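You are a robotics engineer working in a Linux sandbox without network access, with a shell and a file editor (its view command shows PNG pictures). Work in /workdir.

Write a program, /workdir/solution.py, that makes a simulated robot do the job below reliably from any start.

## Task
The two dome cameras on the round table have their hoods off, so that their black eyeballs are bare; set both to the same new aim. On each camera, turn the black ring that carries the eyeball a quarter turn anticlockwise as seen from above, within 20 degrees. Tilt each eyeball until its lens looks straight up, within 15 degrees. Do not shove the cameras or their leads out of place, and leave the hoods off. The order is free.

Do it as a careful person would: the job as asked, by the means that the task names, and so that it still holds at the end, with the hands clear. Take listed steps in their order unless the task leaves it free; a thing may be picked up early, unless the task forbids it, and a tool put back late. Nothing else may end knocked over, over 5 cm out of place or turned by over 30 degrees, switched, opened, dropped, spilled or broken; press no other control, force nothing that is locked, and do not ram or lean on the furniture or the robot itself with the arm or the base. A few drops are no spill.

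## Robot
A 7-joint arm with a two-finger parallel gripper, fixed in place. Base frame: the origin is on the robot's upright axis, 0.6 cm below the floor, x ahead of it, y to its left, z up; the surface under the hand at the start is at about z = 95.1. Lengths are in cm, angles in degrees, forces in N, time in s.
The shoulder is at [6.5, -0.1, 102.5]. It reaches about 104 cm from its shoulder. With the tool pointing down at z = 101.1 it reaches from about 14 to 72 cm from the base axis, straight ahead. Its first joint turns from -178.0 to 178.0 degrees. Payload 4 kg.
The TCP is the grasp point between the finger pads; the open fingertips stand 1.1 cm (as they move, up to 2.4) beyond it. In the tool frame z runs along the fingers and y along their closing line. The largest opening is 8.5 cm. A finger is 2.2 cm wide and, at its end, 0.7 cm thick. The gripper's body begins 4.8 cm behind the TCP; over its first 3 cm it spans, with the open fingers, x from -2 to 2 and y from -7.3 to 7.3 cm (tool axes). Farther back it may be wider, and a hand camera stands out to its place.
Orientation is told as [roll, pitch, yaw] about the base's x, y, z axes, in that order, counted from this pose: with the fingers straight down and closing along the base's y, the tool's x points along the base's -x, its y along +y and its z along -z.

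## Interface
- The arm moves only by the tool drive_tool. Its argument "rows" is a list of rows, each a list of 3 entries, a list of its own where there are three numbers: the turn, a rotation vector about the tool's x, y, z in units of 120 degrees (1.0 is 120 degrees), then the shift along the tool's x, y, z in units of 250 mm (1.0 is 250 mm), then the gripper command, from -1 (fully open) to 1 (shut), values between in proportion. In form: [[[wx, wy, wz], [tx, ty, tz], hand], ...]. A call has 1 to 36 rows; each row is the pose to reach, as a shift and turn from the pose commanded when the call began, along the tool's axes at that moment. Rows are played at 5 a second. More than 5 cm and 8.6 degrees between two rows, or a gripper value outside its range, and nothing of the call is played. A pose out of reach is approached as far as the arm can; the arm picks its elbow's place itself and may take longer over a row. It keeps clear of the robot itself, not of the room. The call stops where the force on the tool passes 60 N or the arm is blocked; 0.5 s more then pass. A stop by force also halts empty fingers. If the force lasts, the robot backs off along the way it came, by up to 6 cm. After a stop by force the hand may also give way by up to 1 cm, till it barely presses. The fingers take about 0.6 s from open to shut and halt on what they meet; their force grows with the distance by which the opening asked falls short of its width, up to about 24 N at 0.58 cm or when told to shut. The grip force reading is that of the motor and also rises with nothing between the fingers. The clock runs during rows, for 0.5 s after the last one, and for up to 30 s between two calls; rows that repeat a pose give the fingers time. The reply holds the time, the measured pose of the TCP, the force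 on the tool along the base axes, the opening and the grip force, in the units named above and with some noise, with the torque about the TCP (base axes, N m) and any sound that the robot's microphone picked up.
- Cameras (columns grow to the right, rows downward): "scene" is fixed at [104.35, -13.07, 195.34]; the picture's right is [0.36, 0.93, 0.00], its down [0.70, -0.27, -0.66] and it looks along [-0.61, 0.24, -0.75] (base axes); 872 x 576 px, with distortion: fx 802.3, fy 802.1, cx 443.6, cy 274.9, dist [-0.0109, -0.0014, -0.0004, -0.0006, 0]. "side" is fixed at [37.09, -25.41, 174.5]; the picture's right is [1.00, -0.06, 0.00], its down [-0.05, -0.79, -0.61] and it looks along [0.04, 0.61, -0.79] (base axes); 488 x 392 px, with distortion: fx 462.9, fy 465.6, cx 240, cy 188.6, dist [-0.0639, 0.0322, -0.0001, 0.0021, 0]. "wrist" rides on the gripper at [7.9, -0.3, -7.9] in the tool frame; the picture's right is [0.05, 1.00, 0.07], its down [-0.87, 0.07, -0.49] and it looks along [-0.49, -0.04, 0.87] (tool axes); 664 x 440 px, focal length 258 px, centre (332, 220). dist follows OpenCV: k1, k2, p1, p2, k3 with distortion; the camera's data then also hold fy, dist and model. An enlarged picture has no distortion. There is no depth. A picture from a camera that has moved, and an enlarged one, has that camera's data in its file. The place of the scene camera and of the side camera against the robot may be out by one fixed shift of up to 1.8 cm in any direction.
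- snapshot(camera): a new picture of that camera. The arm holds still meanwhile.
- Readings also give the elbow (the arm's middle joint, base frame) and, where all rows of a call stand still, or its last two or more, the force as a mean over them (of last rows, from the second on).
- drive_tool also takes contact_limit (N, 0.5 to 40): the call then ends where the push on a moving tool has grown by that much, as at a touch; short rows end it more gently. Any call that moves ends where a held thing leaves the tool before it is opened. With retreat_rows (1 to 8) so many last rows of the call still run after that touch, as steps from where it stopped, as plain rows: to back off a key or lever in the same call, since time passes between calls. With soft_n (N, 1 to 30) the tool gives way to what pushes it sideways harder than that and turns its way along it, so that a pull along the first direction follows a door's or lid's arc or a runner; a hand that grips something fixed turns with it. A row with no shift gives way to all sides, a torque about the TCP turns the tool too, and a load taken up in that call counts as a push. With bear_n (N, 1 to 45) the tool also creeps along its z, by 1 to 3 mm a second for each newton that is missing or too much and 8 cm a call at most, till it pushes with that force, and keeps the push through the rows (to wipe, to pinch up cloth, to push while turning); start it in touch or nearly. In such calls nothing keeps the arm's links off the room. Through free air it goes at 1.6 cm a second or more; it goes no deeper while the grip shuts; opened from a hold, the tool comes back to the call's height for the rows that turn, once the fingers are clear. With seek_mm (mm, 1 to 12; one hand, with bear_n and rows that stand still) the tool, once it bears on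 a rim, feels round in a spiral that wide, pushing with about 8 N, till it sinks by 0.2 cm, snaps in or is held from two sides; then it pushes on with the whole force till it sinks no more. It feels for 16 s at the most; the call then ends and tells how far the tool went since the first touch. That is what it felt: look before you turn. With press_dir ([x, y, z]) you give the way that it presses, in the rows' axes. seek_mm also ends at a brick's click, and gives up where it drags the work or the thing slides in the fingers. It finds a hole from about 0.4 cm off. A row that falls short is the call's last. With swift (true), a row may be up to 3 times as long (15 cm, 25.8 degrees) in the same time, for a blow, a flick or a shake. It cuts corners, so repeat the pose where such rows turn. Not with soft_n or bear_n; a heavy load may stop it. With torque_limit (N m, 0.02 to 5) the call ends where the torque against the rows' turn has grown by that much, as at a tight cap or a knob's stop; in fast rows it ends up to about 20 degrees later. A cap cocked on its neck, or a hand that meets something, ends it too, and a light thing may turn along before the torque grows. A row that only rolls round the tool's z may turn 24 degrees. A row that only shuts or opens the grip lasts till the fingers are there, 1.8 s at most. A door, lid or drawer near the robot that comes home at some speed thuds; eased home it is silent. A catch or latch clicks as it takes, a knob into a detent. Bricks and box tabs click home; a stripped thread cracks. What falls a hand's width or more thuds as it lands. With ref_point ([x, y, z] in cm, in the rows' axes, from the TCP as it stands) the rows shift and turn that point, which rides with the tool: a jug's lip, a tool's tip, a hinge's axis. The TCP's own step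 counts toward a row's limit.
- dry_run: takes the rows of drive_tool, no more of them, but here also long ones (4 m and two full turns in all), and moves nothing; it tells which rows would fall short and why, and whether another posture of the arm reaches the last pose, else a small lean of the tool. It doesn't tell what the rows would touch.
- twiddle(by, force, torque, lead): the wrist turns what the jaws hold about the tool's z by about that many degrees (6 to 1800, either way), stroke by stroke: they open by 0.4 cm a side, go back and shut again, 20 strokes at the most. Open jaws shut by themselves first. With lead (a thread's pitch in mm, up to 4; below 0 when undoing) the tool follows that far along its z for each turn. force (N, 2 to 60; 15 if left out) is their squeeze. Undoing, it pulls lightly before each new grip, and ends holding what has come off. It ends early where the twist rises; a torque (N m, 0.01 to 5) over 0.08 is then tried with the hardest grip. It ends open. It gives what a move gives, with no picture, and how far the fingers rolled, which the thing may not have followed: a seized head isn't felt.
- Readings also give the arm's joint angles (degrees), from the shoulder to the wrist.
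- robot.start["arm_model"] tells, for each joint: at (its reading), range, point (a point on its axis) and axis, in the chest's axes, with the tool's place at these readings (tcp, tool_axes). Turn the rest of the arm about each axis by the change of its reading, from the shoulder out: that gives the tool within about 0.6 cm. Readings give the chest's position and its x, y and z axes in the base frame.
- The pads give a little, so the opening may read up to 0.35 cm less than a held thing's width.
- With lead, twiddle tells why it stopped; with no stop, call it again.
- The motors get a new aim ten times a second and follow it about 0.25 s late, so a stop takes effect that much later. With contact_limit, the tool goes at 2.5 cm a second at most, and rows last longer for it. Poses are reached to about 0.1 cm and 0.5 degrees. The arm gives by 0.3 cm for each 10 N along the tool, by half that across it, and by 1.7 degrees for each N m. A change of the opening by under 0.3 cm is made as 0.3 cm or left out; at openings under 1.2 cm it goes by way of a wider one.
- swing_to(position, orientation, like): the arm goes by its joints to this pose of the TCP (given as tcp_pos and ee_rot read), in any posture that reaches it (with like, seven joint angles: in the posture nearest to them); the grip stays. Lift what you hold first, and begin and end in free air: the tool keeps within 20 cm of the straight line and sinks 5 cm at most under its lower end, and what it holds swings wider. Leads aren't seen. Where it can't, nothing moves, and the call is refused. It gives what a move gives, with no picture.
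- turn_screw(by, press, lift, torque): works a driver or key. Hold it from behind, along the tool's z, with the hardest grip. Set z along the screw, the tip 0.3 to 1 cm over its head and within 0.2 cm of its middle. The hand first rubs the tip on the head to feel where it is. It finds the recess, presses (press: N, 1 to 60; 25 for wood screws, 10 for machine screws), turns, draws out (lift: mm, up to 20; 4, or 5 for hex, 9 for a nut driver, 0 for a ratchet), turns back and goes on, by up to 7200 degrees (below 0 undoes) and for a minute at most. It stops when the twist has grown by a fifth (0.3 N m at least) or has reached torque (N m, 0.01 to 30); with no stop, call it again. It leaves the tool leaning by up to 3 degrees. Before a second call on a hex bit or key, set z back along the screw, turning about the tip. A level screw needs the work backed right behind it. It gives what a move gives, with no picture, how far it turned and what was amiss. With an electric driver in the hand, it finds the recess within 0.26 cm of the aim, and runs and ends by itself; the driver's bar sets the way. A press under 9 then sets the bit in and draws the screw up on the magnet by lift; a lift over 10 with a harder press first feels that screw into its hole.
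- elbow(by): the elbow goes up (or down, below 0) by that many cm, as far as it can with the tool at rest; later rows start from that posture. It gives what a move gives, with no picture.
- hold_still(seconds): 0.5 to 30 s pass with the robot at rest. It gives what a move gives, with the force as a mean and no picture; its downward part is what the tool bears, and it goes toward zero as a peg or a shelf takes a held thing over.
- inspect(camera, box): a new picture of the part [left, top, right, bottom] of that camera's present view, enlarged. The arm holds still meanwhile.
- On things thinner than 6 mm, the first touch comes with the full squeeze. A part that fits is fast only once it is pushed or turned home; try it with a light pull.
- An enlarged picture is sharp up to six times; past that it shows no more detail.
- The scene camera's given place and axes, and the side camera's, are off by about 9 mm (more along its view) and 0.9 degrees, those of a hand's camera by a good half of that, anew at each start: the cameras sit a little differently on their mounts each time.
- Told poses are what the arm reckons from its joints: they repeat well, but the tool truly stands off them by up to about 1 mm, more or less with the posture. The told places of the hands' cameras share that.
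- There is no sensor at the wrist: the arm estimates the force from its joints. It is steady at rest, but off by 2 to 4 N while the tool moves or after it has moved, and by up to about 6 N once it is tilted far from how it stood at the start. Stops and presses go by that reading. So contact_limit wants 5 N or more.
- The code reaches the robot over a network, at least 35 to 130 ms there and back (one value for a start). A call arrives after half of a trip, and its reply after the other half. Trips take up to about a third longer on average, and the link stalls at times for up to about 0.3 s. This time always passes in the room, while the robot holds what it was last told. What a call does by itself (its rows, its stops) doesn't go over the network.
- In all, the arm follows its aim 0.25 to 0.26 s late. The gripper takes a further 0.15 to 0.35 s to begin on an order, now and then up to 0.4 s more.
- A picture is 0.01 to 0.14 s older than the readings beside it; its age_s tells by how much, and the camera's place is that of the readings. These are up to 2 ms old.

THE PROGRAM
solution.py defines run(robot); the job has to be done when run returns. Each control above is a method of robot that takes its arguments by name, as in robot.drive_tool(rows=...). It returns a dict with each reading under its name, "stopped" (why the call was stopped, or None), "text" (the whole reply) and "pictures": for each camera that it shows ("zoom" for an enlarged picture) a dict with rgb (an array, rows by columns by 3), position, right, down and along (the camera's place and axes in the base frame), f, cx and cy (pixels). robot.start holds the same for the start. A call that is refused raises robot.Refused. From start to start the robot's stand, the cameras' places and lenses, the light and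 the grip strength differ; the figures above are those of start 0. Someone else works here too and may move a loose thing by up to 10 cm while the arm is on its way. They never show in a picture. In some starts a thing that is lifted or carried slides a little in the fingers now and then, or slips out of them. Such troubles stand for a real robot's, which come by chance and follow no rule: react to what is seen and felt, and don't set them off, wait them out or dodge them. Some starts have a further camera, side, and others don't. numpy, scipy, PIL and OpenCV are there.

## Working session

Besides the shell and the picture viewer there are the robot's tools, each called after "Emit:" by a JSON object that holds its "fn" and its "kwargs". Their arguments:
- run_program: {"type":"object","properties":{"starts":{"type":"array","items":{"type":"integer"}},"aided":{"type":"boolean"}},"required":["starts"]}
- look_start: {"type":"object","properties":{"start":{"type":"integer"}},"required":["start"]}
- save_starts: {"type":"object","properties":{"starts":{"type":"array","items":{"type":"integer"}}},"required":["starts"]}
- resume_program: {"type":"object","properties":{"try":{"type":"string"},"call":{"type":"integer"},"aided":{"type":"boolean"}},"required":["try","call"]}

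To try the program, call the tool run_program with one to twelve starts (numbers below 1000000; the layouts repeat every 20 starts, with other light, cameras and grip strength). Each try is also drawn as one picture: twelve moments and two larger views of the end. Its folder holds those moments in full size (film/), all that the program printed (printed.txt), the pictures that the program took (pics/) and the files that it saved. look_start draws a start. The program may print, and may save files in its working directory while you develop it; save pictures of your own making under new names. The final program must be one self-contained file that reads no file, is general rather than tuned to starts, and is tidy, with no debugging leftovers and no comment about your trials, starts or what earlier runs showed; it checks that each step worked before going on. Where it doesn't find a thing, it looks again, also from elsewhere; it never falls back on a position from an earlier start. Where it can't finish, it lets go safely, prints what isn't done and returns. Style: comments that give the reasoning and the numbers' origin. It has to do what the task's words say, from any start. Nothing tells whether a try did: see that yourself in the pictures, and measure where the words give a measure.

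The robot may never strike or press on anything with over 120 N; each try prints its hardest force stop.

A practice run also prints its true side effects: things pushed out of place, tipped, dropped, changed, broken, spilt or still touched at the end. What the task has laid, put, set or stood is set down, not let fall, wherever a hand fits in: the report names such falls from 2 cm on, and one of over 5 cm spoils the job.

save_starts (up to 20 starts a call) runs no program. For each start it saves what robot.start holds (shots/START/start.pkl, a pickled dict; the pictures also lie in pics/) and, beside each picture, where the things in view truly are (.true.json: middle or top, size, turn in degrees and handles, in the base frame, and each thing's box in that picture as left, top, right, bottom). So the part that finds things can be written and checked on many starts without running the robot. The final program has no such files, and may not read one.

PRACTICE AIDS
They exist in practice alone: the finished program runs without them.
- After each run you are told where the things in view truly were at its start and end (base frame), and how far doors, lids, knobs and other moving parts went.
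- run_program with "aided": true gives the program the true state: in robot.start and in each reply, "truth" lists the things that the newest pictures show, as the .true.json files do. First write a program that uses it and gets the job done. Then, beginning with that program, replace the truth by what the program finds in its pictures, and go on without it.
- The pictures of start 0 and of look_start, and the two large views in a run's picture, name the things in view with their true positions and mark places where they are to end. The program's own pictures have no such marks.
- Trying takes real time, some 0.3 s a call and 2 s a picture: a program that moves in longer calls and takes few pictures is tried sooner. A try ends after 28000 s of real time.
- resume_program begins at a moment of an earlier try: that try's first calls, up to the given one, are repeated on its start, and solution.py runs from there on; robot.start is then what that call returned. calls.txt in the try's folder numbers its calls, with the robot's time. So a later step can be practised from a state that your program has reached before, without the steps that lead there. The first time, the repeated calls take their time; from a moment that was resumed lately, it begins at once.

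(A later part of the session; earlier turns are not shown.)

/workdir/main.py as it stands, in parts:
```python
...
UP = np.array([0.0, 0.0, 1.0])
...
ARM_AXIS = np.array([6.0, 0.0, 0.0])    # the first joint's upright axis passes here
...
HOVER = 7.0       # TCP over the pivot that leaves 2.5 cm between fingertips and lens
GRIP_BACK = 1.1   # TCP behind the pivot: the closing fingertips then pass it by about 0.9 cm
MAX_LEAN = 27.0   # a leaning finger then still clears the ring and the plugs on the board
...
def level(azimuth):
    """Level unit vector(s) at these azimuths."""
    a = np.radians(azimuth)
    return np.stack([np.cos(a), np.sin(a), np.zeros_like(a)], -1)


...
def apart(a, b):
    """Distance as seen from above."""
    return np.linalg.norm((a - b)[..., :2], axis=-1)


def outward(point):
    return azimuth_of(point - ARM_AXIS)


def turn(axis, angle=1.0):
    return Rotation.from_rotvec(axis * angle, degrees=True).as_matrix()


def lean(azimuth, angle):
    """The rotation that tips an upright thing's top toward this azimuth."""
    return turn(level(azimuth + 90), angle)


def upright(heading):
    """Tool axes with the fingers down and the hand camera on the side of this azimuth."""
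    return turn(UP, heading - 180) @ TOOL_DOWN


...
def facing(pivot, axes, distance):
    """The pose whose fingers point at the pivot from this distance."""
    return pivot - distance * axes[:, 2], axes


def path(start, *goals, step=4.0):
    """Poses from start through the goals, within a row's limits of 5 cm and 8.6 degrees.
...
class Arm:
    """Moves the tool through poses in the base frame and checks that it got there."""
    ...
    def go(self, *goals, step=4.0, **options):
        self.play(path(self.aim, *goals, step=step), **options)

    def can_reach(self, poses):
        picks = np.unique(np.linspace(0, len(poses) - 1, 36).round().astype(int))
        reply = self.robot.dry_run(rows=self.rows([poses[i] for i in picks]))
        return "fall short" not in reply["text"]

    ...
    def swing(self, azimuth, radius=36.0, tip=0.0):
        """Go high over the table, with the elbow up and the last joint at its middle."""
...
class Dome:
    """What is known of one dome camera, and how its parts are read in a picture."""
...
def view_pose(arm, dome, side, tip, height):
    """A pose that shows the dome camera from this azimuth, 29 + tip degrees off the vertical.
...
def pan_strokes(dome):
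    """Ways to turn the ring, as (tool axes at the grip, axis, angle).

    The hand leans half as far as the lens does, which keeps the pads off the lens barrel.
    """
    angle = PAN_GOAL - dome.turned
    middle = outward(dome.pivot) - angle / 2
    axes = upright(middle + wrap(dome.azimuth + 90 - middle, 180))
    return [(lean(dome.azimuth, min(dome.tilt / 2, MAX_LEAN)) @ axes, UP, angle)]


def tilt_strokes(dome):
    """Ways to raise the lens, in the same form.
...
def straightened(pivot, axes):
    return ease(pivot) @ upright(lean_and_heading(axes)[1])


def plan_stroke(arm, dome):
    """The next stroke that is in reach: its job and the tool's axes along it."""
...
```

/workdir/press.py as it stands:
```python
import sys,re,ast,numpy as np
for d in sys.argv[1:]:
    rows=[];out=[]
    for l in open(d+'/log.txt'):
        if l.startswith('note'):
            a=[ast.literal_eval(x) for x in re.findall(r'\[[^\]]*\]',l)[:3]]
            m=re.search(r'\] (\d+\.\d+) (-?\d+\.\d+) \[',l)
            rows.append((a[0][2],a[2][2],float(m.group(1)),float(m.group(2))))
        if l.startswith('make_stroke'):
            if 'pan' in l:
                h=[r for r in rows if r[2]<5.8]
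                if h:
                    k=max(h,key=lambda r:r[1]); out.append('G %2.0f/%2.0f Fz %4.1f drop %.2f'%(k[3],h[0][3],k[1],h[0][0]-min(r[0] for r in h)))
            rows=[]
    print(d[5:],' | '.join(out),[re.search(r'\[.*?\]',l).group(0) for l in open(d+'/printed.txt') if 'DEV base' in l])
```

Emit:
{"fn": "run_program", "kwargs": {"starts": [201,26]}}

```text
start 201: the program ran to its end; ended at 239 s after 142 calls; force stops 0; side effects: none; picture: runs/015_start201/film.png
truly, at the start (base frame, cm): second dome camera eyeball middle [40.8, 17.4, 99.9], turned to 40.0 degrees (shut 0.0, open 75.0); second dome camera pan ring middle [40.8, 17.4, 96.8], turned to -0.0 degrees (shut -175.0, open 175.0); first dome camera eyeball middle [59.8, 8.7, 99.9], turned to 40.0 degrees (shut 0.0, open 75.0); first dome camera pan ring middle [59.8, 8.7, 96.8], turned to 0.0 degrees (shut -175.0, open 175.0); second camera power tail middle [40.3, 5.2, 95.5]; second camera lead splitter middle [34.8, 7.1, 95.5], turned 68.0 degrees; second camera network tail middle [42.0, 7.4, 95.6]; second camera power socket middle [46.2, 5.7, 95.5], turned 105.0 degrees; large recorder power button middle [26.2, -41.1, 92.3], slid to -0.0 (shut 0.0, open 0.2); second camera network socket middle [49.1, 10.2, 96.0], turned 102.0 degrees; second dome camera lens barrel middle [41.0, 19.1, 102.0], turned to 18.8 degrees (shut -175.0, open 175.0); second camera lead middle [30.8, 16.0, 95.3]; first dome camera lens barrel middle [60.0, 10.4, 102.0], turned to -97.9 degrees (shut -175.0, open 175.0)
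truly, at the end (base frame, cm): second dome camera eyeball middle [40.9, 17.1, 99.9], turned to 1.9 degrees (shut 0.0, open 75.0); second dome camera pan ring middle [40.9, 17.1, 96.8], turned to 89.8 degrees (shut -175.0, open 175.0); first dome camera eyeball middle [59.9, 8.5, 99.9], turned to 2.5 degrees (shut 0.0, open 75.0); first dome camera pan ring middle [59.9, 8.5, 96.8], turned to 90.1 degrees (shut -175.0, open 175.0); first dome camera lens barrel middle [59.8, 8.5, 102.6], turned to -97.9 degrees (shut -175.0, open 175.0); second dome camera lens barrel middle [40.8, 17.1, 102.6], turned to 18.8 degrees (shut -175.0, open 175.0); second camera network socket middle [49.1, 10.2, 96.0], turned 102.0 degrees; second camera power socket middle [46.2, 5.7, 95.5], turned 105.0 degrees; second camera network tail middle [42.0, 7.4, 95.6]; first dome camera middle [59.9, 8.5, 95.7], turned 174.0 degrees; second camera power tail middle [40.3, 5.2, 95.5]; second dome camera middle [40.9, 17.1, 95.7], turned 174.0 degrees; first dome camera reset button middle [64.0, 8.4, 96.4], slid to -0.0 (shut 0.0, open 0.1); second camera lead splitter middle [34.8, 7.2, 95.5], turned 68.0 degrees; second camera lead middle [30.9, 15.9, 95.3]; first camera network socket middle [66.7, 25.0, 96.0], turned -94.0 degrees
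truly, parts that move: second dome camera eyeball turns from 0 (shut) to 75 (open) degrees: 40 at the start, 1.7 to 40 on the way, 1.9 at the end; second dome camera pan ring turns from -175 (shut) to 175 (open) degrees: -0 at the start, -0 to 89.8 on the way, 89.8 at the end; first dome camera eyeball turns from 0 (shut) to 75 (open) degrees: 40 at the start, 2.5 to 40.1 on the way, 2.5 at the end; first dome camera pan ring turns from -175 (shut) to 175 (open) degrees: 0 at the start, 0 to 90.1 on the way, 90.1 at the end; large recorder power button slides from 0 (shut) to 2 (open) mm: -0 at the start, -0 to -0 on the way, -0 at the end; second dome camera lens barrel turns from -175 (shut) to 175 (open) degrees: 18.8 at the start, 18.8 to 18.8 on the way, 18.8 at the end; first dome camera lens barrel turns from -175 (shut) to 175 (open) degrees: -97.9 at the start, -97.9 to -97.9 on the way, -97.9 at the end; second dome camera reset button slides from 0 (shut) to 1 (open) mm: -0 at the start, -0 to -0 on the way, -0 at the end
DEV shift [3, 6, 0]
The dome camera is not where it was measured; looking again.
DEV shift [0.8, 0.5, 0]
The dome camera is not where it was measured; looking again.
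DEV shift [-2.5, -2, 0]
The dome camera is not where it was measured; looking again.
DEV shift [-6, 7, 0]
The dome camera is not where it was measured; looking again.
Done: dome camera at (41, 17), ring turned by 89 degrees, lens 3 degrees from straight up.
Done: dome camera at (60, 9), ring turned by 90 degrees, lens 3 degrees from straight up.
DEV base turn [0.0, 0.0, 0.0, 0.0] shift [0.01, 0.04, 0.04, 0.24]
DEV base turn [0.0, 0.0, 0.0, -0.5] shift [0.06, 0.01, 0.01, 0.07]

start 26: the program ran to its end; ended at 193 s after 132 calls; force stops 0; side effects: none; picture: runs/015_start26/film.png
truly, at the start (base frame, cm): second dome camera eyeball middle [65.4, 20.7, 98.9], turned to 40.0 degrees (shut 0.0, open 75.0); second dome camera pan ring middle [65.4, 20.7, 95.9], turned to 0.0 degrees (shut -175.0, open 175.0); first dome camera eyeball middle [45.9, 28.2, 98.9], turned to 40.0 degrees (shut 0.0, open 75.0); first dome camera pan ring middle [45.9, 28.2, 95.9], turned to 0.0 degrees (shut -175.0, open 175.0); first camera lead middle [31.9, 24.5, 94.3]; first camera lead splitter middle [26.4, 17.8, 94.5], turned 13.0 degrees; first camera power tail middle [30.7, 14.4, 94.4]; first dome camera reset button middle [41.8, 28.0, 95.4], slid to -0.0 (shut 0.0, open 0.1); first dome camera lens barrel middle [45.8, 26.5, 101.0], turned to -168.8 degrees (shut -175.0, open 175.0); first camera network tail middle [31.4, 13.0, 94.6]; first camera power socket middle [37.3, 13.9, 94.5], turned 92.0 degrees; first dome camera middle [45.9, 28.2, 94.8], turned -2.0 degrees; first camera network socket middle [40.0, 11.4, 95.0], turned 90.0 degrees; mounting screw middle [34.0, 5.1, 94.4], turned -104.0 degrees; wall anchor middle [34.0, 4.2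, 94.5], turned 79.0 degrees
truly, at the end (base frame, cm): second dome camera eyeball middle [65.4, 20.7, 98.9], turned to 3.1 degrees (shut 0.0, open 75.0); second dome camera pan ring middle [65.4, 20.7, 95.9], turned to 89.7 degrees (shut -175.0, open 175.0); first dome camera eyeball middle [45.9, 28.0, 98.9], turned to 4.5 degrees (shut 0.0, open 75.0); first dome camera pan ring middle [45.9, 28.0, 95.9], turned to 88.4 degrees (shut -175.0, open 175.0); first dome camera lens barrel middle [46.2, 28.0, 101.6], turned to -168.8 degrees (shut -175.0, open 175.0); second dome camera lens barrel middle [65.5, 20.7, 101.6], turned to 118.4 degrees (shut -175.0, open 175.0); first camera network socket middle [40.0, 11.4, 95.0], turned 90.0 degrees; gland bag middle [45.4, 4.1, 95.2]; cable gland middle [45.5, 3.7, 95.1], turned -116.0 degrees; gland nut middle [42.8, 5.0, 95.0], turned -116.0 degrees; first camera power socket middle [37.3, 13.9, 94.5], turned 92.0 degrees; first dome camera reset button middle [41.9, 27.8, 95.4], slid to -0.0 (shut 0.0, open 0.1); first dome camera middle [45.9, 28.0, 94.8], turned -2.0 degrees; second dome camera reset button middle [63.5, 17.1, 95.4], slid to -0.0 (shut 0.0, open 0.1); drill template middle [57.5, 4.4, 94.0], its own corners [[52.2, -2.8, 94.1], [65.2, -0.3, 94.0], [62.9, 11.6, 94.0], [49.9, 9.2, 94.0]], 100% lying open; second camera network socket middle [59.4, 26.3, 95.1], turned 3.0 degrees
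truly, parts that move: second dome camera eyeball turns from 0 (shut) to 75 (open) degrees: 40 at the start, 3.1 to 40 on the way, 3.1 at the end; second dome camera pan ring turns from -175 (shut) to 175 (open) degrees: 0 at the start, 0 to 89.7 on the way, 89.7 at the end; first dome camera eyeball turns from 0 (shut) to 75 (open) degrees: 40 at the start, 4.2 to 40 on the way, 4.5 at the end; first dome camera pan ring turns from -175 (shut) to 175 (open) degrees: 0 at the start, -0.9 to 88.4 on the way, 88.4 at the end; first dome camera reset button slides from 0 (shut) to 1 (open) mm: -0 at the start, -0 to -0 on the way, -0 at the end; first dome camera lens barrel turns from -175 (shut) to 175 (open) degrees: -168.8 at the start, -168.8 to -168.8 on the way, -168.8 at the end; second dome camera lens barrel turns from -175 (shut) to 175 (open) degrees: 118.4 at the start, 118.4 to 118.4 on the way, 118.4 at the end; second dome camera reset button slides from 0 (shut) to 1 (open) mm: -0 at the start, -0 to -0 on the way, -0 at the end
DEV shift [3, 6, 0]
The dome camera is not where it was measured; looking again.
DEV shift [0.8, 0.5, 0]
The dome camera is not where it was measured; looking again.
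DEV shift [-2.5, -2, 0]
The dome camera is not where it was measured; looking again.
DEV shift [-6, 7, 0]
The dome camera is not where it was measured; looking again.
Done: dome camera at (46, 28), ring turned by 88 degrees, lens 4 degrees from straight up.
Done: dome camera at (65, 21), ring turned by 90 degrees, lens 4 degrees from straight up.
DEV base turn [0.0, 0.5, 0.5, 1.0] shift [0.02, 0.19, 0.19, 0.2]
DEV base turn [0.0, -0.5, -0.5, 0.0] shift [0.01, 0.03, 0.06, 0.08]
```

```bash
cd /workdir && python press.py runs/015*; grep -E "^note" runs/015_start201/log.txt | cut -c1-90 | grep -E "\] 5\.[0-9]+ " | head -14
cat > exp2.py <<'EOF'

def run(robot):
    arm=Arm(robot)
    for rad in (20,26,58,62,65,68,71):
        arm.swing(10)
        s=[]
        d=Dome(ARM_AXIS+rad*level(10.)+96.5*UP)
        out=outward(d.centre)
        vs=[view_pose(arm,d,out+(0 if rad>42 else 60),-22,14),view_pose(arm,d,out+90,12,9),view_pose(arm,d,out-90,12,9)]
        s.append(''.join('v' if arm.can_reach(path(arm.aim,v)) else 'X' for v in vs))
        try: arm.go(facing(d.pivot,straightened(d.pivot,upright(10.)),HOVER+9))
        except Trouble as t: print(t)
        for az in range(0,360,30):
            d.azimuth=10.+az; d.tilt=40; d.turned=0; r=''
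            for k in range(2):
                r+='' if arm.can_reach(path(arm.aim,view_pose(arm,d,d.azimuth+30,-8,9))) else 'X'
                try: job,_=plan_stroke(arm,d)
                except Trouble: r+='!'; break
                r+=job[0]
                if job=='pan': d.turned=90; d.azimuth+=90
                else: d.tilt=2
            r+='' if arm.can_reach(path(arm.aim,view_pose(arm,d,d.azimuth+30,-8,9))) else 'X'
            s.append('%d:%s'%(az,r))
        print(rad,*s)
EOF
cat main.py exp2.py > solution.py
```

```text
015_start201 G 23/62 Fz 14.5 drop 0.36 | G 24/62 Fz 12.5 drop 0.29 ['[0.0, 0.0, 0.0, 0.0]', '[0.0, 0.0, 0.0, -0.5]']
015_start26 G 18/24 Fz 12.6 drop 0.00 | G 17/21 Fz 10.5 drop 0.00 ['[0.0, 0.5, 0.5, 1.0]', '[0.0, -0.5, -0.5, 0.0]']
note 52.7 [40.9, 17.77, 100.98] [18.9, 0.2, 173.9] [-0.7, 0.7, 0.3] 5.56 62.1 [59.7, 23.9,
note 56.5 [40.86, 17.01, 101.01] [-19.1, 0.2, 173.9] [-1.9, 0.5, 2.3] 5.56 62.4 [38.4, 8.6
note 83.4 [40.96, 17.3, 101.01] [1.5, 0.0, 174.7] [-1.5, 0.4, -1.1] 5.56 62.0 [50.9, 14.6,
note 86.9 [40.98, 17.29, 101.0] [1.4, 0.0, 174.7] [-1.6, 0.3, -0.8] 5.56 13.6 [50.9, 14.6,
note 88.7 [41.0, 17.28, 100.65] [1.3, 0.2, 174.6] [-1.8, 0.1, 7.4] 5.56 13.8 [50.7, 14.7, 
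note 92.5 [40.86, 17.29, 100.98] [1.4, 0.0, 174.7] [-2.0, 0.3, -0.4] 5.56 15.4 [50.8, 14.5
note 94.4 [40.92, 17.29, 100.66] [1.2, 0.1, 174.6] [-3.6, -0.2, 9.4] 5.56 15.4 [50.6, 14.6
note 98.2 [40.91, 17.29, 101.0] [1.4, 0.1, 174.6] [-2.3, -0.3, -0.2] 5.56 22.8 [50.7, 14.4
note 100.0 [40.92, 17.27, 100.92] [1.2, 0.3, 174.6] [-4.1, -1.8, 14.5] 5.56 23.0 [50.6, 14
note 105.0 [40.82, 17.47, 100.68] [1.5, 0.3, -110.9] [-5.1, 0.7, 11.0] 5.56 22.7 [39.6, 12
note 107.8 [40.9, 17.38, 101.0] [1.1, -0.1, -95.4] [-1.8, -0.2, -0.4] 5.56 22.1 [37.0, 12.
note 168.7 [59.95, 9.06, 101.07] [18.4, 0.2, 173.8] [-1.8, 0.8, 2.6] 5.56 61.1 [27.6, 40.2
note 172.5 [59.9, 8.35, 101.08] [-18.3, 0.1, 174.2] [-1.7, 0.0, 0.1] 5.56 61.9 [2.6, 32.1,
note 201.7 [59.95, 8.76, 101.15] [1.2, -0.2, 174.4] [-1.6, -0.6, 3.5] 5.56 62.2 [17.2, 34.
```

Emit:
{"fn": "run_program", "kwargs": {"starts": [0], "aided": true}}

```text
start 0: the program ran to its end; ended at 110 s after 712 calls; force stops 0; side effects: none; picture: runs/016_start0/film.png
truly, at the start (base frame, cm): second dome camera eyeball middle [41.2, 18.8, 100.1], turned to 40.0 degrees (shut 0.0, open 75.0); second dome camera pan ring middle [41.2, 18.8, 97.0], turned to 0.0 degrees (shut -175.0, open 175.0); first dome camera eyeball middle [60.4, 10.4, 100.1], turned to 40.0 degrees (shut 0.0, open 75.0); first dome camera pan ring middle [60.4, 10.4, 97.0], turned to 0.0 degrees (shut -175.0, open 175.0); quick start guide middle [28.7, 38.8, 95.2], its own corners [[32.2, 43.9, 95.2], [24.6, 43.5, 95.2], [25.1, 33.7, 95.2], [32.7, 34.1, 95.2]], 100% lying open; second dome camera lens barrel middle [41.4, 20.5, 102.1], turned to -124.4 degrees (shut -175.0, open 175.0); second camera lead middle [31.3, 17.3, 95.5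]; star key middle [39.4, 38.8, 95.3], turned -65.0 degrees; second dome camera middle [41.2, 18.8, 95.9], turned 175.0 degrees; second camera lead splitter middle [35.2, 8.5, 95.7], turned 69.0 degrees; second dome camera hood middle [45.7, 52.0, 99.0], turned -140.0 degrees; drill template middle [49.9, 34.7, 95.2], its own corners [[55.6, 41.7, 95.2], [42.5, 39.8, 95.2], [44.2, 27.8, 95.2], [57.3, 29.6, 95.2]], 100% lying open; second camera power tail middle [40.9, 6.6, 95.6]; second camera network tail middle [43.1, 8.6, 95.8]; second camera network socket middle [48.0, 13.7, 96.2], turned 173.0 degrees
truly, at the end (base frame, cm): second dome camera eyeball middle [41.2, 18.8, 100.1], turned to 40.0 degrees (shut 0.0, open 75.0); second dome camera pan ring middle [41.2, 18.8, 97.0], turned to 0.0 degrees (shut -175.0, open 175.0); first dome camera eyeball middle [60.4, 10.4, 100.1], turned to 40.0 degrees (shut 0.0, open 75.0); first dome camera pan ring middle [60.4, 10.4, 97.0], turned to 0.0 degrees (shut -175.0, open 175.0); first dome camera lens barrel middle [60.5, 12.1, 102.1], turned to 9.0 degrees (shut -175.0, open 175.0); first camera lead middle [74.5, 13.3, 95.5]; first camera lead splitter middle [80.4, 19.6, 95.7], turned -170.0 degrees; first dome camera middle [60.4, 10.4, 95.9], turned 175.0 degrees; first camera power tail middle [76.2, 23.4, 95.6]; first camera power socket middle [69.7, 24.2, 95.6], turned -91.0 degrees; first camera network tail middle [75.6, 24.9, 95.7]; first camera network socket middle [67.1, 26.8, 96.2], turned -93.0 degrees; mounting screw middle [73.2, 32.8, 95.5], turned 78.0 degrees; wall anchor middle [73.6, 33.9, 95.6], turned -106.0 degrees; gland nut middle [64.8, 33.4, 96.1], turned 63.0 degrees; screw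 bag middle [73.5, 34.3, 95.8]
truly, parts that move: second dome camera eyeball turns from 0 (shut) to 75 (open) degrees: 40 at the start, 40 to 40 on the way, 40 at the end; second dome camera pan ring turns from -175 (shut) to 175 (open) degrees: 0 at the start, 0 to 0 on the way, 0 at the end; first dome camera eyeball turns from 0 (shut) to 75 (open) degrees: 40 at the start, 40 to 40 on the way, 40 at the end; first dome camera pan ring turns from -175 (shut) to 175 (open) degrees: 0 at the start, 0 to 0 on the way, 0 at the end; second dome camera lens barrel turns from -175 (shut) to 175 (open) degrees: -124.4 at the start, -124.4 to -124.4 on the way, -124.4 at the end; first dome camera lens barrel turns from -175 (shut) to 175 (open) degrees: 9 at the start, 9 to 9 on the way, 9 at the end; first dome camera reset button slides from 0 (shut) to 1 (open) mm: -0 at the start, -0 to -0 on the way, -0 at the end
20 vvv 0:tp 30:tp 60:tp 90:tp 120:tp 150:tp 180:tp 210:tp 240:tp 270:tp 300:tp 330:tp
26 vvv 0:tp 30:tp 60:tp 90:tp 120:tp 150:tp 180:tp 210:tp 240:tp 270:tp 300:tp 330:tp
58 vvv 0:tp 30:tp 60:tp 90:tp 120:tp 150:tp 180:tp 210:tp 240:tp 270:tp 300:tp 330:tp
62 vvv 0:! 30:tp 60:tp 90:tp 120:tp 150:tp 180:pt 210:tp 240:tp 270:tp 300:tp 330:tp
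65 vvv 0:! 30:tp 60:tp 90:tp 120:tp 150:tp 180:pt 210:tp 240:tp 270:tp 300:tp 330:tp
68 vvv 0:! 30:! 60:t! 90:t! 120:tp 150:pt 180:pt 210:! 240:t! 270:t! 300:t! 330:!
71 vvv 0:! 30:! 60:t! 90:t! 120:t! 150:pt 180:! 210:! 240:t! 270:t! 300:t! 330:!
```

```bash
cd /workdir && python - <<'EOF'
s=open('main.py').read()
def rep(a,b):
    global s
    assert s.count(a)==1,(s.count(a),a)
    s=s.replace(a,b)
rep('''    The hand leans half as far as the lens does, which keeps the pads off the lens barrel.
    """
''','''    The hand leans half as far as the lens does, which keeps the pads off the lens barrel.
    At the edge of the arm's reach it also leans toward the robot.
    """
''')
rep('''    return [(lean(dome.azimuth, min(dome.tilt / 2, MAX_LEAN)) @ axes, UP, angle)]
''','''    return [(lean(middle, -inward) @ lean(dome.azimuth, dome.tilt / 2) @ axes, UP, angle)
            for inward in (0, 15) if dome.tilt / 2 + inward <= MAX_LEAN]
''')
open('main.py','w').write(s)
EOF
cat > fake2.py <<'EOF'

# ---- development: force the rare branches
GENTLE_GRIPS=(0.38,)
_td=Dome.to_do
Dome.to_do=lambda s:_td(s)[::-1] if apart(s.centre,ARM_AXIS)<apart(s.others[0].centre,ARM_AXIS) else _td(s)
_ps=pan_strokes
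pan_strokes=lambda d:_ps(d)[::-1]
EOF
cat main.py tail.py fake2.py > solution.py
```

```text
(no output)
```

Emit:
{"fn": "run_program", "kwargs": {"starts": [5,217,26]}}

```text
start 5: the program ran to its end; ended at 166 s after 84 calls; force stops 0; side effects: none; picture: runs/017_start5/film.png
truly, at the start (base frame, cm): second dome camera eyeball middle [30.1, 24.3, 98.5], turned to 40.0 degrees (shut 0.0, open 75.0); second dome camera pan ring middle [30.1, 24.3, 95.4], turned to 0.0 degrees (shut -175.0, open 175.0); first dome camera eyeball middle [50.5, 20.1, 98.5], turned to 40.0 degrees (shut 0.0, open 75.0); first dome camera pan ring middle [50.5, 20.1, 95.4], turned to 0.0 degrees (shut -175.0, open 175.0); second camera power socket middle [38.1, 14.2, 94.0], turned 117.0 degrees; second camera power tail middle [32.3, 12.5, 94.0]; second dome camera lens barrel middle [29.9, 26.0, 100.6], turned to 144.0 degrees (shut -175.0, open 175.0); second camera network tail middle [34.1, 15.0, 94.1]; first dome camera lens barrel middle [50.3, 21.8, 100.6], turned to 160.3 degrees (shut -175.0, open 175.0); second camera lead splitter middle [26.4, 13.1, 94.0], turned 82.0 degrees; second camera network socket middle [37.5, 21.0, 94.6], turned -173.0 degrees; second dome camera middle [30.1, 24.3, 94.3], turned -173.0 degrees; first dome camera middle [50.5, 20.1, 94.3], turned -173.0 degrees; second dome camera reset button middle [31.3, 28.2, 95.0], slid to -0.0 (shut 0.0, open 0.1); second camera lead middle [20.7, 20.7, 93.9]; first camera lead middle [63.7, 25.9, 93.9]
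truly, at the end (base frame, cm): second dome camera eyeball middle [29.9, 24.3, 98.5], turned to 4.3 degrees (shut 0.0, open 75.0); second dome camera pan ring middle [29.9, 24.3, 95.4], turned to 90.1 degrees (shut -175.0, open 175.0); first dome camera eyeball middle [50.5, 20.2, 98.5], turned to 3.6 degrees (shut 0.0, open 75.0); first dome camera pan ring middle [50.5, 20.2, 95.4], turned to 90.2 degrees (shut -175.0, open 175.0); first dome camera lens barrel middle [50.3, 20.2, 101.2], turned to 160.3 degrees (shut -175.0, open 175.0); second dome camera lens barrel middle [29.7, 24.3, 101.2], turned to 144.0 degrees (shut -175.0, open 175.0); first dome camera middle [50.5, 20.2, 94.3], turned -173.0 degrees; second camera network socket middle [37.5, 21.0, 94.6], turned -173.0 degrees; second camera power socket middle [38.1, 14.2, 94.0], turned 117.0 degrees; second camera network tail middle [34.1, 15.0, 94.1]; second dome camera reset button middle [31.2, 28.2, 95.0], slid to -0.0 (shut 0.0, open 0.1); second dome camera middle [29.9, 24.3, 94.3], turned -173.0 degrees; second camera power tail middle [32.3, 12.5, 94.0]; first camera network socket middle [53.6, 37.5, 94.6], turned -81.0 degrees; first camera power socket middle [56.8, 35.5, 94.0], turned -79.0 degrees; first camera lead middle [63.7, 25.9, 93.9]
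truly, parts that move: second dome camera eyeball turns from 0 (shut) to 75 (open) degrees: 40 at the start, 4.3 to 40.2 on the way, 4.3 at the end; second dome camera pan ring turns from -175 (shut) to 175 (open) degrees: 0 at the start, -0.1 to 90.6 on the way, 90.1 at the end; first dome camera eyeball turns from 0 (shut) to 75 (open) degrees: 40 at the start, 3.2 to 40 on the way, 3.6 at the end; first dome camera pan ring turns from -175 (shut) to 175 (open) degrees: 0 at the start, 0 to 90.2 on the way, 90.2 at the end; second dome camera lens barrel turns from -175 (shut) to 175 (open) degrees: 144 at the start, 144 to 144 on the way, 144 at the end; first dome camera lens barrel turns from -175 (shut) to 175 (open) degrees: 160.3 at the start, 160.3 to 160.3 on the way, 160.3 at the end; second dome camera reset button slides from 0 (shut) to 1 (open) mm: -0 at the start, -0 to -0 on the way, -0 at the end; first dome camera reset button slides from 0 (shut) to 1 (open) mm: -0 at the start, -0 to -0 on the way, -0 at the end
Done: dome camera at (30, 24), ring turned by 90 degrees, lens 4 degrees from straight up.
Done: dome camera at (50, 20), ring turned by 90 degrees, lens 4 degrees from straight up.
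DEV base turn [0.0, 0.5] shift [0.04, 0.13]
DEV base turn [0.0, -0.5] shift [0.06, 0.22]

start 217: the program ran to its end; ended at 187 s after 110 calls; force stops 0; side effects: none; picture: runs/017_start217/film.png
truly, at the start (base frame, cm): second dome camera eyeball middle [41.3, 9.7, 98.5], turned to 40.0 degrees (shut 0.0, open 75.0); second dome camera pan ring middle [41.3, 9.7, 95.5], turned to 0.0 degrees (shut -175.0, open 175.0); first dome camera eyeball middle [60.1, 0.7, 98.5], turned to 40.0 degrees (shut 0.0, open 75.0); first dome camera pan ring middle [60.1, 0.7, 95.5], turned to 0.0 degrees (shut -175.0, open 175.0); second dome camera lens barrel middle [41.5, 11.4, 100.6], turned to 114.5 degrees (shut -175.0, open 175.0); second dome camera middle [41.3, 9.7, 94.4], turned 173.0 degrees; second dome camera reset button middle [43.4, 13.2, 95.0], slid to -0.0 (shut 0.0, open 0.1); second camera lead middle [31.3, 8.5, 93.9]; second camera lead splitter middle [34.9, -0.3, 94.1], turned 68.0 degrees; second camera network tail middle [42.8, -0.8, 94.2]; second camera power tail middle [40.6, -2.3, 94.0]; second camera power socket middle [46.4, -2.1, 94.0], turned 103.0 degrees; second camera network socket middle [50.8, 0.8, 94.7], turned 93.0 degrees; first dome camera lens barrel middle [60.3, 2.4, 100.6], turned to 134.8 degrees (shut -175.0, open 175.0); star key middle [38.5, 24.9, 93.8], turned -101.0 degrees; first dome camera middle [60.1, 0.7, 94.4], turned 173.0 degrees
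truly, at the end (base frame, cm): second dome camera eyeball middle [41.2, 9.8, 98.5], turned to 39.7 degrees (shut 0.0, open 75.0); second dome camera pan ring middle [41.2, 9.8, 95.5], turned to 90.4 degrees (shut -175.0, open 175.0); first dome camera eyeball middle [60.1, 0.6, 98.5], turned to 4.8 degrees (shut 0.0, open 75.0); first dome camera pan ring middle [60.1, 0.6, 95.5], turned to 90.3 degrees (shut -175.0, open 175.0); second dome camera lens barrel middle [39.5, 10.0, 100.6], turned to 114.5 degrees (shut -175.0, open 175.0); second dome camera reset button middle [43.4, 13.3, 95.0], slid to -0.0 (shut 0.0, open 0.1); second dome camera middle [41.2, 9.8, 94.4], turned 173.0 degrees; second camera lead middle [31.3, 8.5, 93.9]; star key middle [38.5, 24.9, 93.8], turned -101.0 degrees; second camera lead splitter middle [34.9, -0.3, 94.1], turned 68.0 degrees; second camera network tail middle [42.8, -0.8, 94.2]; second camera power tail middle [40.6, -2.3, 94.0]; second camera network socket middle [50.8, 0.8, 94.7], turned 93.0 degrees; second camera power socket middle [46.4, -2.1, 94.0], turned 103.0 degrees; drill template middle [50.4, 25.3, 93.6], its own corners [[56.3, 32.1, 93.6], [43.2, 30.7, 93.6], [44.5, 18.6, 93.6], [57.6, 20.0, 93.6]], 100% lying open; first dome camera lens barrel middle [59.9, 0.6, 101.2], turned to 134.8 degrees (shut -175.0, open 175.0)
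truly, parts that move: second dome camera eyeball turns from 0 (shut) to 75 (open) degrees: 40 at the start, 39.3 to 40 on the way, 39.7 at the end; second dome camera pan ring turns from -175 (shut) to 175 (open) degrees: 0 at the start, -0.3 to 90.4 on the way, 90.4 at the end; first dome camera eyeball turns from 0 (shut) to 75 (open) degrees: 40 at the start, 4.6 to 40.1 on the way, 4.8 at the end; first dome camera pan ring turns from -175 (shut) to 175 (open) degrees: 0 at the start, -0.5 to 90.3 on the way, 90.3 at the end; second dome camera lens barrel turns from -175 (shut) to 175 (open) degrees: 114.5 at the start, 114.5 to 114.5 on the way, 114.5 at the end; second dome camera reset button slides from 0 (shut) to 1 (open) mm: -0 at the start, -0 to -0 on the way, -0 at the end; first dome camera lens barrel turns from -175 (shut) to 175 (open) degrees: 134.8 at the start, 134.8 to 134.8 on the way, 134.8 at the end; first dome camera reset button slides from 0 (shut) to 1 (open) mm: -0 at the start, -0 to -0 on the way, -0 at the end
Leaving a dome camera: it is out of reach.
Leaving a dome camera: it is out of reach.
NOT DONE: tilt of the dome camera at (41, 9).
Done: dome camera at (60, 1), ring turned by 90 degrees, lens 4 degrees from straight up.
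DEV base turn [0.5, 1.0] shift [0.2, 0.75]
DEV base turn [0.0, 0.0] shift [0.13, 0.12]

start 26: the program ran to its end; ended at 158 s after 89 calls; force stops 0; side effects: none; picture: runs/017_start26/film.png
truly, at the start (base frame, cm): second dome camera eyeball middle [65.4, 20.7, 98.9], turned to 40.0 degrees (shut 0.0, open 75.0); second dome camera pan ring middle [65.4, 20.7, 95.9], turned to 0.0 degrees (shut -175.0, open 175.0); first dome camera eyeball middle [45.9, 28.2, 98.9], turned to 40.0 degrees (shut 0.0, open 75.0); first dome camera pan ring middle [45.9, 28.2, 95.9], turned to 0.0 degrees (shut -175.0, open 175.0); first camera lead middle [31.9, 24.5, 94.3]; first camera lead splitter middle [26.4, 17.8, 94.5], turned 13.0 degrees; first camera power tail middle [30.7, 14.4, 94.4]; first dome camera reset button middle [41.8, 28.0, 95.4], slid to -0.0 (shut 0.0, open 0.1); first dome camera lens barrel middle [45.8, 26.5, 101.0], turned to -168.8 degrees (shut -175.0, open 175.0); first camera network tail middle [31.4, 13.0, 94.6]; first camera power socket middle [37.3, 13.9, 94.5], turned 92.0 degrees; first dome camera middle [45.9, 28.2, 94.8], turned -2.0 degrees; first camera network socket middle [40.0, 11.4, 95.0], turned 90.0 degrees; mounting screw middle [34.0, 5.1, 94.4], turned -104.0 degrees; wall anchor middle [34.0, 4.2, 94.5], turned 79.0 degrees
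truly, at the end (base frame, cm): second dome camera eyeball middle [65.4, 20.7, 98.9], turned to 1.8 degrees (shut 0.0, open 75.0); second dome camera pan ring middle [65.4, 20.7, 95.9], turned to 89.9 degrees (shut -175.0, open 175.0); first dome camera eyeball middle [45.8, 28.1, 98.9], turned to 2.1 degrees (shut 0.0, open 75.0); first dome camera pan ring middle [45.8, 28.1, 95.9], turned to 89.5 degrees (shut -175.0, open 175.0); first dome camera lens barrel middle [45.9, 28.1, 101.6], turned to -168.8 degrees (shut -175.0, open 175.0); second dome camera lens barrel middle [65.5, 20.7, 101.6], turned to 118.4 degrees (shut -175.0, open 175.0); first camera network socket middle [40.0, 11.4, 95.0], turned 90.0 degrees; gland bag middle [45.4, 4.1, 95.2]; cable gland middle [45.5, 3.7, 95.1], turned -116.0 degrees; gland nut middle [42.8, 5.0, 95.0], turned -116.0 degrees; first camera power socket middle [37.3, 13.9, 94.5], turned 92.0 degrees; first dome camera reset button middle [41.7, 27.9, 95.4], slid to -0.0 (shut 0.0, open 0.1); first dome camera middle [45.8, 28.1, 94.8], turned -2.0 degrees; second dome camera reset button middle [63.6, 17.0, 95.4], slid to -0.0 (shut 0.0, open 0.1); drill template middle [57.5, 4.4, 94.0], its own corners [[52.2, -2.8, 94.1], [65.2, -0.3, 94.0], [62.9, 11.6, 94.0], [49.9, 9.2, 94.0]], 100% lying open; second camera network socket middle [59.4, 26.3, 95.1], turned 3.0 degrees
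truly, parts that move: second dome camera eyeball turns from 0 (shut) to 75 (open) degrees: 40 at the start, 1.5 to 40 on the way, 1.8 at the end; second dome camera pan ring turns from -175 (shut) to 175 (open) degrees: 0 at the start, -0.9 to 89.9 on the way, 89.9 at the end; first dome camera eyeball turns from 0 (shut) to 75 (open) degrees: 40 at the start, 2.1 to 40 on the way, 2.1 at the end; first dome camera pan ring turns from -175 (shut) to 175 (open) degrees: 0 at the start, 0 to 89.5 on the way, 89.5 at the end; first dome camera reset button slides from 0 (shut) to 1 (open) mm: -0 at the start, -0 to -0 on the way, -0 at the end; first dome camera lens barrel turns from -175 (shut) to 175 (open) degrees: -168.8 at the start, -168.8 to -168.8 on the way, -168.8 at the end; second dome camera lens barrel turns from -175 (shut) to 175 (open) degrees: 118.4 at the start, 118.4 to 118.4 on the way, 118.4 at the end; second dome camera reset button slides from 0 (shut) to 1 (open) mm: -0 at the start, -0 to -0 on the way, -0 at the end
Done: dome camera at (46, 28), ring turned by 89 degrees, lens 2 degrees from straight up.
Done: dome camera at (65, 21), ring turned by 90 degrees, lens 1 degrees from straight up.
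DEV base turn [1.0, 1.0] shift [0.03, 0.01]
DEV base turn [0.5, 1.0] shift [0.04, 0.06]
```

```bash
cd /workdir && python press.py runs/017*; grep -vE "\] [56]\.[0-9]+ " runs/017_start217/log.txt | cut -c1-175 | awk 'NR<45 || NR>88' | uniq -c | cut -c6-
```

```text
017_start217 G 31/79 Fz 15.8 drop 0.07 | G 30/78 Fz 12.3 drop 0.03 ['[0.5, 1.0]', '[0.0, 0.0]']
017_start26 G 18/25 Fz 12.8 drop 0.12 | G 18/23 Fz  7.7 drop 0.00 ['[1.0, 1.0]', '[0.5, 1.0]']
017_start5 G 40/88 Fz 18.9 drop 0.06 | G 38/88 Fz 14.0 drop 0.07 ['[0.0, 0.5]', '[0.0, -0.5]']
 1 note 0.0 [37.1, 6.44, 120.55] [0.0, 0.0, -0.1] [0.0, 0.0, 0.0] 8.52 0.0 [116.7, -19.4, 76.3, 77.3, 19.7, 106.5, 144.6] [12.92, -11.51, 142.4] None 
 1 find_rim ([57.92, 0.53, 96.5], 86)
 1 find_rim ([40.12, 8.94, 96.5], 105)
 1 note 8.5 [40.86, 9.1, 123.08] [0.1, 0.0, -165.3] [-1.2, 0.7, -1.4] 8.52 0.0 [14.2, 8.5, -0.5, 63.1, 0.2, 108.4, 0.1] [12.11, 0.99, 144.1] None 
 1 note 11.4 [39.32, 7.72, 114.59] [0.0, 22.2, -105.5] [-0.1, 1.1, -0.6] 8.52 0.0 [-0.4, -1.5, 6.3, 93.9, -21.8, 84.6, 82.8] [4.92, -0.51, 144.49] None 
 1 find_rim ([40.8, 10.58, 96.5], 111)
 1 note 13.7 [39.54, 13.63, 108.63] [-0.1, -12.1, -75.5] [-0.3, 1.1, -0.5] 8.52 0.0 [21.3, 9.6, -12.7, 90.0, 13.6, 84.9, 69.0] [12.6, 2.01, 144.0] None 
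 1 find_rim ([40.26, 11.36, 96.5], 92)
 1 note 19.0 [41.67, 8.51, 108.49] [-3.8, -7.4, 132.5] [-1.2, 0.9, -1.5] 8.52 0.1 [13.2, 8.1, 8.1, 91.1, -9.4, 82.5, -51.5] [12.0, 0.81, 144.1] None 
 1 note 20.4 [42.03, 7.54, 108.53] [-0.1, -11.9, 104.6] [-1.0, 1.6, -0.5] 8.52 0.0 [11.9, 8.8, 12.0, 90.9, -13.4, 83.5, -73.6] [12.59, 0.8, 144.01] None 
 1 find_rim ([42.18, 8.4, 96.5], 90)
 1 note 25.4 [39.26, 7.74, 114.57] [0.1, 22.0, -105.0] [0.1, 0.6, -0.7] 8.52 0.1 [1.4, -1.6, 7.9, 93.9, -21.6, 84.5, 82.9] [4.89, -0.6, 144.5] None 
 1 find_rim ([40.83, 10.55, 96.5], 113)
 1 fit_rim [[41.27, 9.79, 94.85], 5.0, [0.5, 0.61, 0.07, 0.11, 0.32, 0.23]]
 1 find_lens [0.08 0.64 0.76] 0.86
 1 note 27.7 [40.72, 9.76, 107.46] [-0.3, 8.1, -66.9] [-1.1, 0.4, -0.1] 8.52 0.1 [8.8, 8.5, 0.0, 92.5, -7.9, 81.4, 105.6] [12.21, 0.39, 144.11] None 
 1 find_rim ([41.27, 9.76, 94.85], 114)
 1 find_bosses 118.0 4.35
 1 find_mark 83.5 1.48
 1 find_lens [0.06 0.64 0.76] 1.12
 1 read_angles [41.27  9.76 98.4 ] turned 0.0 tilt 40.2 az 83.5
 1 can_reach True
 1 note 31.9 [41.25, 9.8, 105.4] [0.2, 0.1, 173.5] [-0.6, 0.5, -1.3] 8.52 0.1 [22.3, 8.2, 7.9, 96.2, -0.9, 75.7, -20.7] [11.79, 1.81, 144.11] None 
 1 find_rim ([41.25, 9.72, 94.85], 87)
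 1 note 35.8 [41.32, 10.08, 99.42] [19.8, 0.1, 173.3] [-0.5, 0.2, -1.1] 8.52 0.0 [37.2, 18.8, 10.8, 97.3, 13.5, 75.6, -38.0] [17.2, 7.79, 142.28] None 
 1 note 52.5 [40.87, 9.85, 99.45] [20.0, -0.1, -96.3] [-1.3, 0.5, -1.0] 8.52 0.2 [26.9, -0.5, 2.7, 121.2, 15.0, 42.8, 50.0] [5.99, -0.62, 144.6] None mean force: [-0.94, 0.69, -0
 1 note 54.5 [41.29, 9.74, 105.39] [0.2, 0.1, -96.6] [-0.3, 0.9, -2.5] 8.52 0.0 [20.4, 8.1, 6.1, 96.3, -0.9, 75.5, 69.2] [11.81, 1.6, 144.1] None 
 1 make_stroke pan
 1 note 59.4 [38.31, 12.82, 107.39] [6.5, 2.1, 95.9] [-0.4, -0.4, -1.0] 8.52 0.0 [40.4, 10.4, 23.0, 90.9, -3.3, 86.4, -101.3] [12.31, 4.59, 143.8] None 
 1 note 60.8 [37.78, 13.43, 107.73] [5.5, 6.0, 66.0] [-0.3, -0.7, -0.2] 8.52 0.0 [43.7, 11.0, 25.9, 89.9, -4.0, 88.4, -131.8] [12.42, 5.31, 143.71] None 
 1 find_rim ([41.12, 9.88, 94.85], 113)
 1 find_bosses 118.5 3.24
 1 find_mark 174.0 1.41
 1 find_lens [-0.63  0.06  0.78] 1.13
 1 read_angles [41.12  9.88 98.4 ] turned 90.0 tilt 38.9 az 174.0
 9 can_reach False
 1 find_rim ([60.11, 0.76, 94.98], 98)
 1 note 125.3 [59.85, 0.77, 99.64] [11.1, 11.5, 174.7] [-0.1, -1.2, -0.5] 8.52 0.0 [16.4, 27.3, 12.6, 82.6, 8.3, 61.8, -15.5] [24.8, 4.88, 139.81] None 
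 1 note 141.7 [59.86, 0.3, 99.63] [11.3, 11.7, -94.6] [-1.3, 0.0, -0.9] 8.52 0.1 [-18.0, 26.9, -17.7, 84.5, -3.8, 57.8, 88.9] [23.81, -6.39, 140.11] None mean force: [-1.22, -0.0
 1 note 143.7 [60.04, 0.71, 105.56] [-0.1, 0.1, -95.8] [-1.4, -0.2, -0.9] 8.52 0.0 [-5.6, 33.4, -12.5, 59.5, 6.7, 87.9, 79.1] [28.9, -2.79, 137.69] None 
 1 make_stroke pan
 1 note 148.6 [58.55, 2.41, 107.28] [5.7, 1.8, 96.4] [-0.8, 0.7, -1.6] 8.52 0.1 [14.4, 35.8, 24.0, 53.4, -10.9, 98.4, -78.8] [30.2, 5.58, 136.51] None 
 1 note 150.4 [58.14, 2.94, 107.78] [3.3, 7.1, 50.9] [-0.4, 0.4, -1.3] 8.52 0.1 [19.1, 37.7, 33.9, 51.4, -15.7, 102.2, -121.8] [30.79, 7.9, 135.6] None 
 1 find_rim ([60.28, 0.64, 94.98], 108)
 1 find_bosses 59.0 3.01
 1 find_mark 174.5 1.23
 1 find_lens [-0.07 -0.    1.  ] 1.41
 1 read_angles [60.28  0.64 98.6 ] turned 90.0 tilt 3.7 az 174.5
 1 note 153.2 [51.0, 2.54, 120.11] [-0.2, 0.1, 50.6] [-1.3, 0.6, -1.7] 8.52 0.0 [22.2, 22.1, 35.0, 52.9, -12.9, 108.2, -122.7] [21.2, 5.5, 141.3] None 
 1 note 160.0 [40.65, 9.76, 123.16] [0.1, 0.0, -164.2] [-0.5, 0.2, -1.7] 8.52 0.0 [18.4, 8.4, 3.6, 63.1, -0.5, 108.6, 0.9] [12.01, 1.4, 144.1] None 
 1 note 162.8 [40.3, 8.63, 112.92] [0.2, 21.9, -104.2] [-1.3, 0.1, -1.2] 8.52 0.0 [3.8, 0.0, 8.7, 95.4, -21.8, 81.4, 83.4] [6.11, -0.51, 144.59] None 
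 1 find_rim ([41.19, 9.88, 94.85], 113)
 1 note 165.2 [39.9, 12.86, 106.94] [0.1, -12.2, -74.3] [-0.9, -1.0, -0.2] 8.52 0.1 [23.9, 9.4, -8.0, 93.2, 13.2, 81.1, 71.4] [12.43, 2.3, 143.99] None 
 1 find_rim ([41.25, 9.76, 94.85], 85)
 1 note 170.3 [42.09, 7.76, 106.88] [-3.8, -7.5, 133.6] [-1.2, -0.2, -0.2] 8.52 0.1 [15.8, 9.1, 12.8, 93.0, -10.3, 80.3, -47.8] [12.7, 1.3, 144.0] None 
 1 note 171.7 [42.57, 6.88, 106.94] [-0.1, -12.1, 105.6] [-1.8, 0.8, -0.9] 8.52 0.0 [14.5, 10.2, 16.8, 92.4, -14.7, 81.7, -69.7] [13.49, 1.4, 143.91] None 
 1 find_rim ([41.18, 9.83, 94.85], 87)
 1 note 176.6 [40.37, 8.7, 112.96] [0.2, 21.9, -104.2] [-0.7, -0.2, -1.6] 8.52 0.1 [3.5, 0.1, 8.2, 95.1, -21.8, 81.5, 83.2] [6.19, -0.5, 144.61] None 
 1 find_rim ([41.2, 9.87, 94.85], 113)
 1 fit_rim [[41.21, 9.8, 95.03], 5.09, [-0.12, 0.2, -0.6, 0.33, 0.33, -0.42]]
 1 note 181.8 [38.23, 12.45, 109.01] [3.9, -3.0, 106.2] [-1.0, 0.6, -1.1] 8.52 0.1 [20.6, 7.3, 2.8, 90.7, -3.4, 85.8, -91.1] [11.21, 1.39, 144.19] None 
 1 note 183.5 [37.7, 13.46, 107.98] [5.4, 6.1, 65.7] [-2.3, 0.1, 0.0] 8.52 0.1 [27.3, 10.6, 5.3, 89.0, -0.7, 88.6, -136.5] [13.2, 3.09, 143.8] None 
 1 find_rim ([41.45, 9.03, 95.03], 114)
 1 find_bosses 119.0 3.20
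 1 find_mark 174.5 1.46
 1 find_lens [-0.63  0.06  0.78] 1.14
 1 read_angles [41.45  9.03 98.65] turned 90.0 tilt 38.9 az 174.5
 9 can_reach False
 1 note 186.7 [37.65, 13.43, 120.18] [-0.2, -0.2, 65.5] [-1.9, 0.4, -2.3] 8.52 0.2 [27.2, 4.7, 5.1, 73.0, -0.5, 102.0, -136.8] [9.29, 1.08, 144.41] None 
```

```bash
cd /workdir && cat > exp3.py <<'EOF'

def run(robot):
    arm=Arm(robot)
    d=Dome(np.array([41.12,9.88,94.85])); d.azimuth=174.; d.tilt=38.9
    out=outward(d.centre)
    arm.swing(out)
    old=robot.dry_run
    axes,axis,angle=tilt_strokes(d)[0]
    sweep=[turn(axis,a)@axes for a in np.linspace(0,angle,11)]
    wi,wo=[facing(d.pivot,straightened(d.pivot,a),HOVER) for a in (sweep[0],sweep[-1])]
    held=[facing(d.pivot,a,GRIP_BACK) for a in sweep]
    for pose in (view_pose(arm,d,204,-8,9),view_pose(arm,d,out-100,-8,9),facing(d.pivot,upright(out),HOVER)):
        arm.go(pose)
        poses=path(arm.aim,wi,*held,wo)
        picks=np.unique(np.linspace(0,len(poses)-1,36).round().astype(int))
        rows=arm.rows([poses[i] for i in picks])
        print([round(r[0][2]*120) for r in rows]); print(robot.dry_run(rows=rows)['text'][:500])
EOF
cat main.py exp3.py > solution.py
```

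```text
(no output)
```

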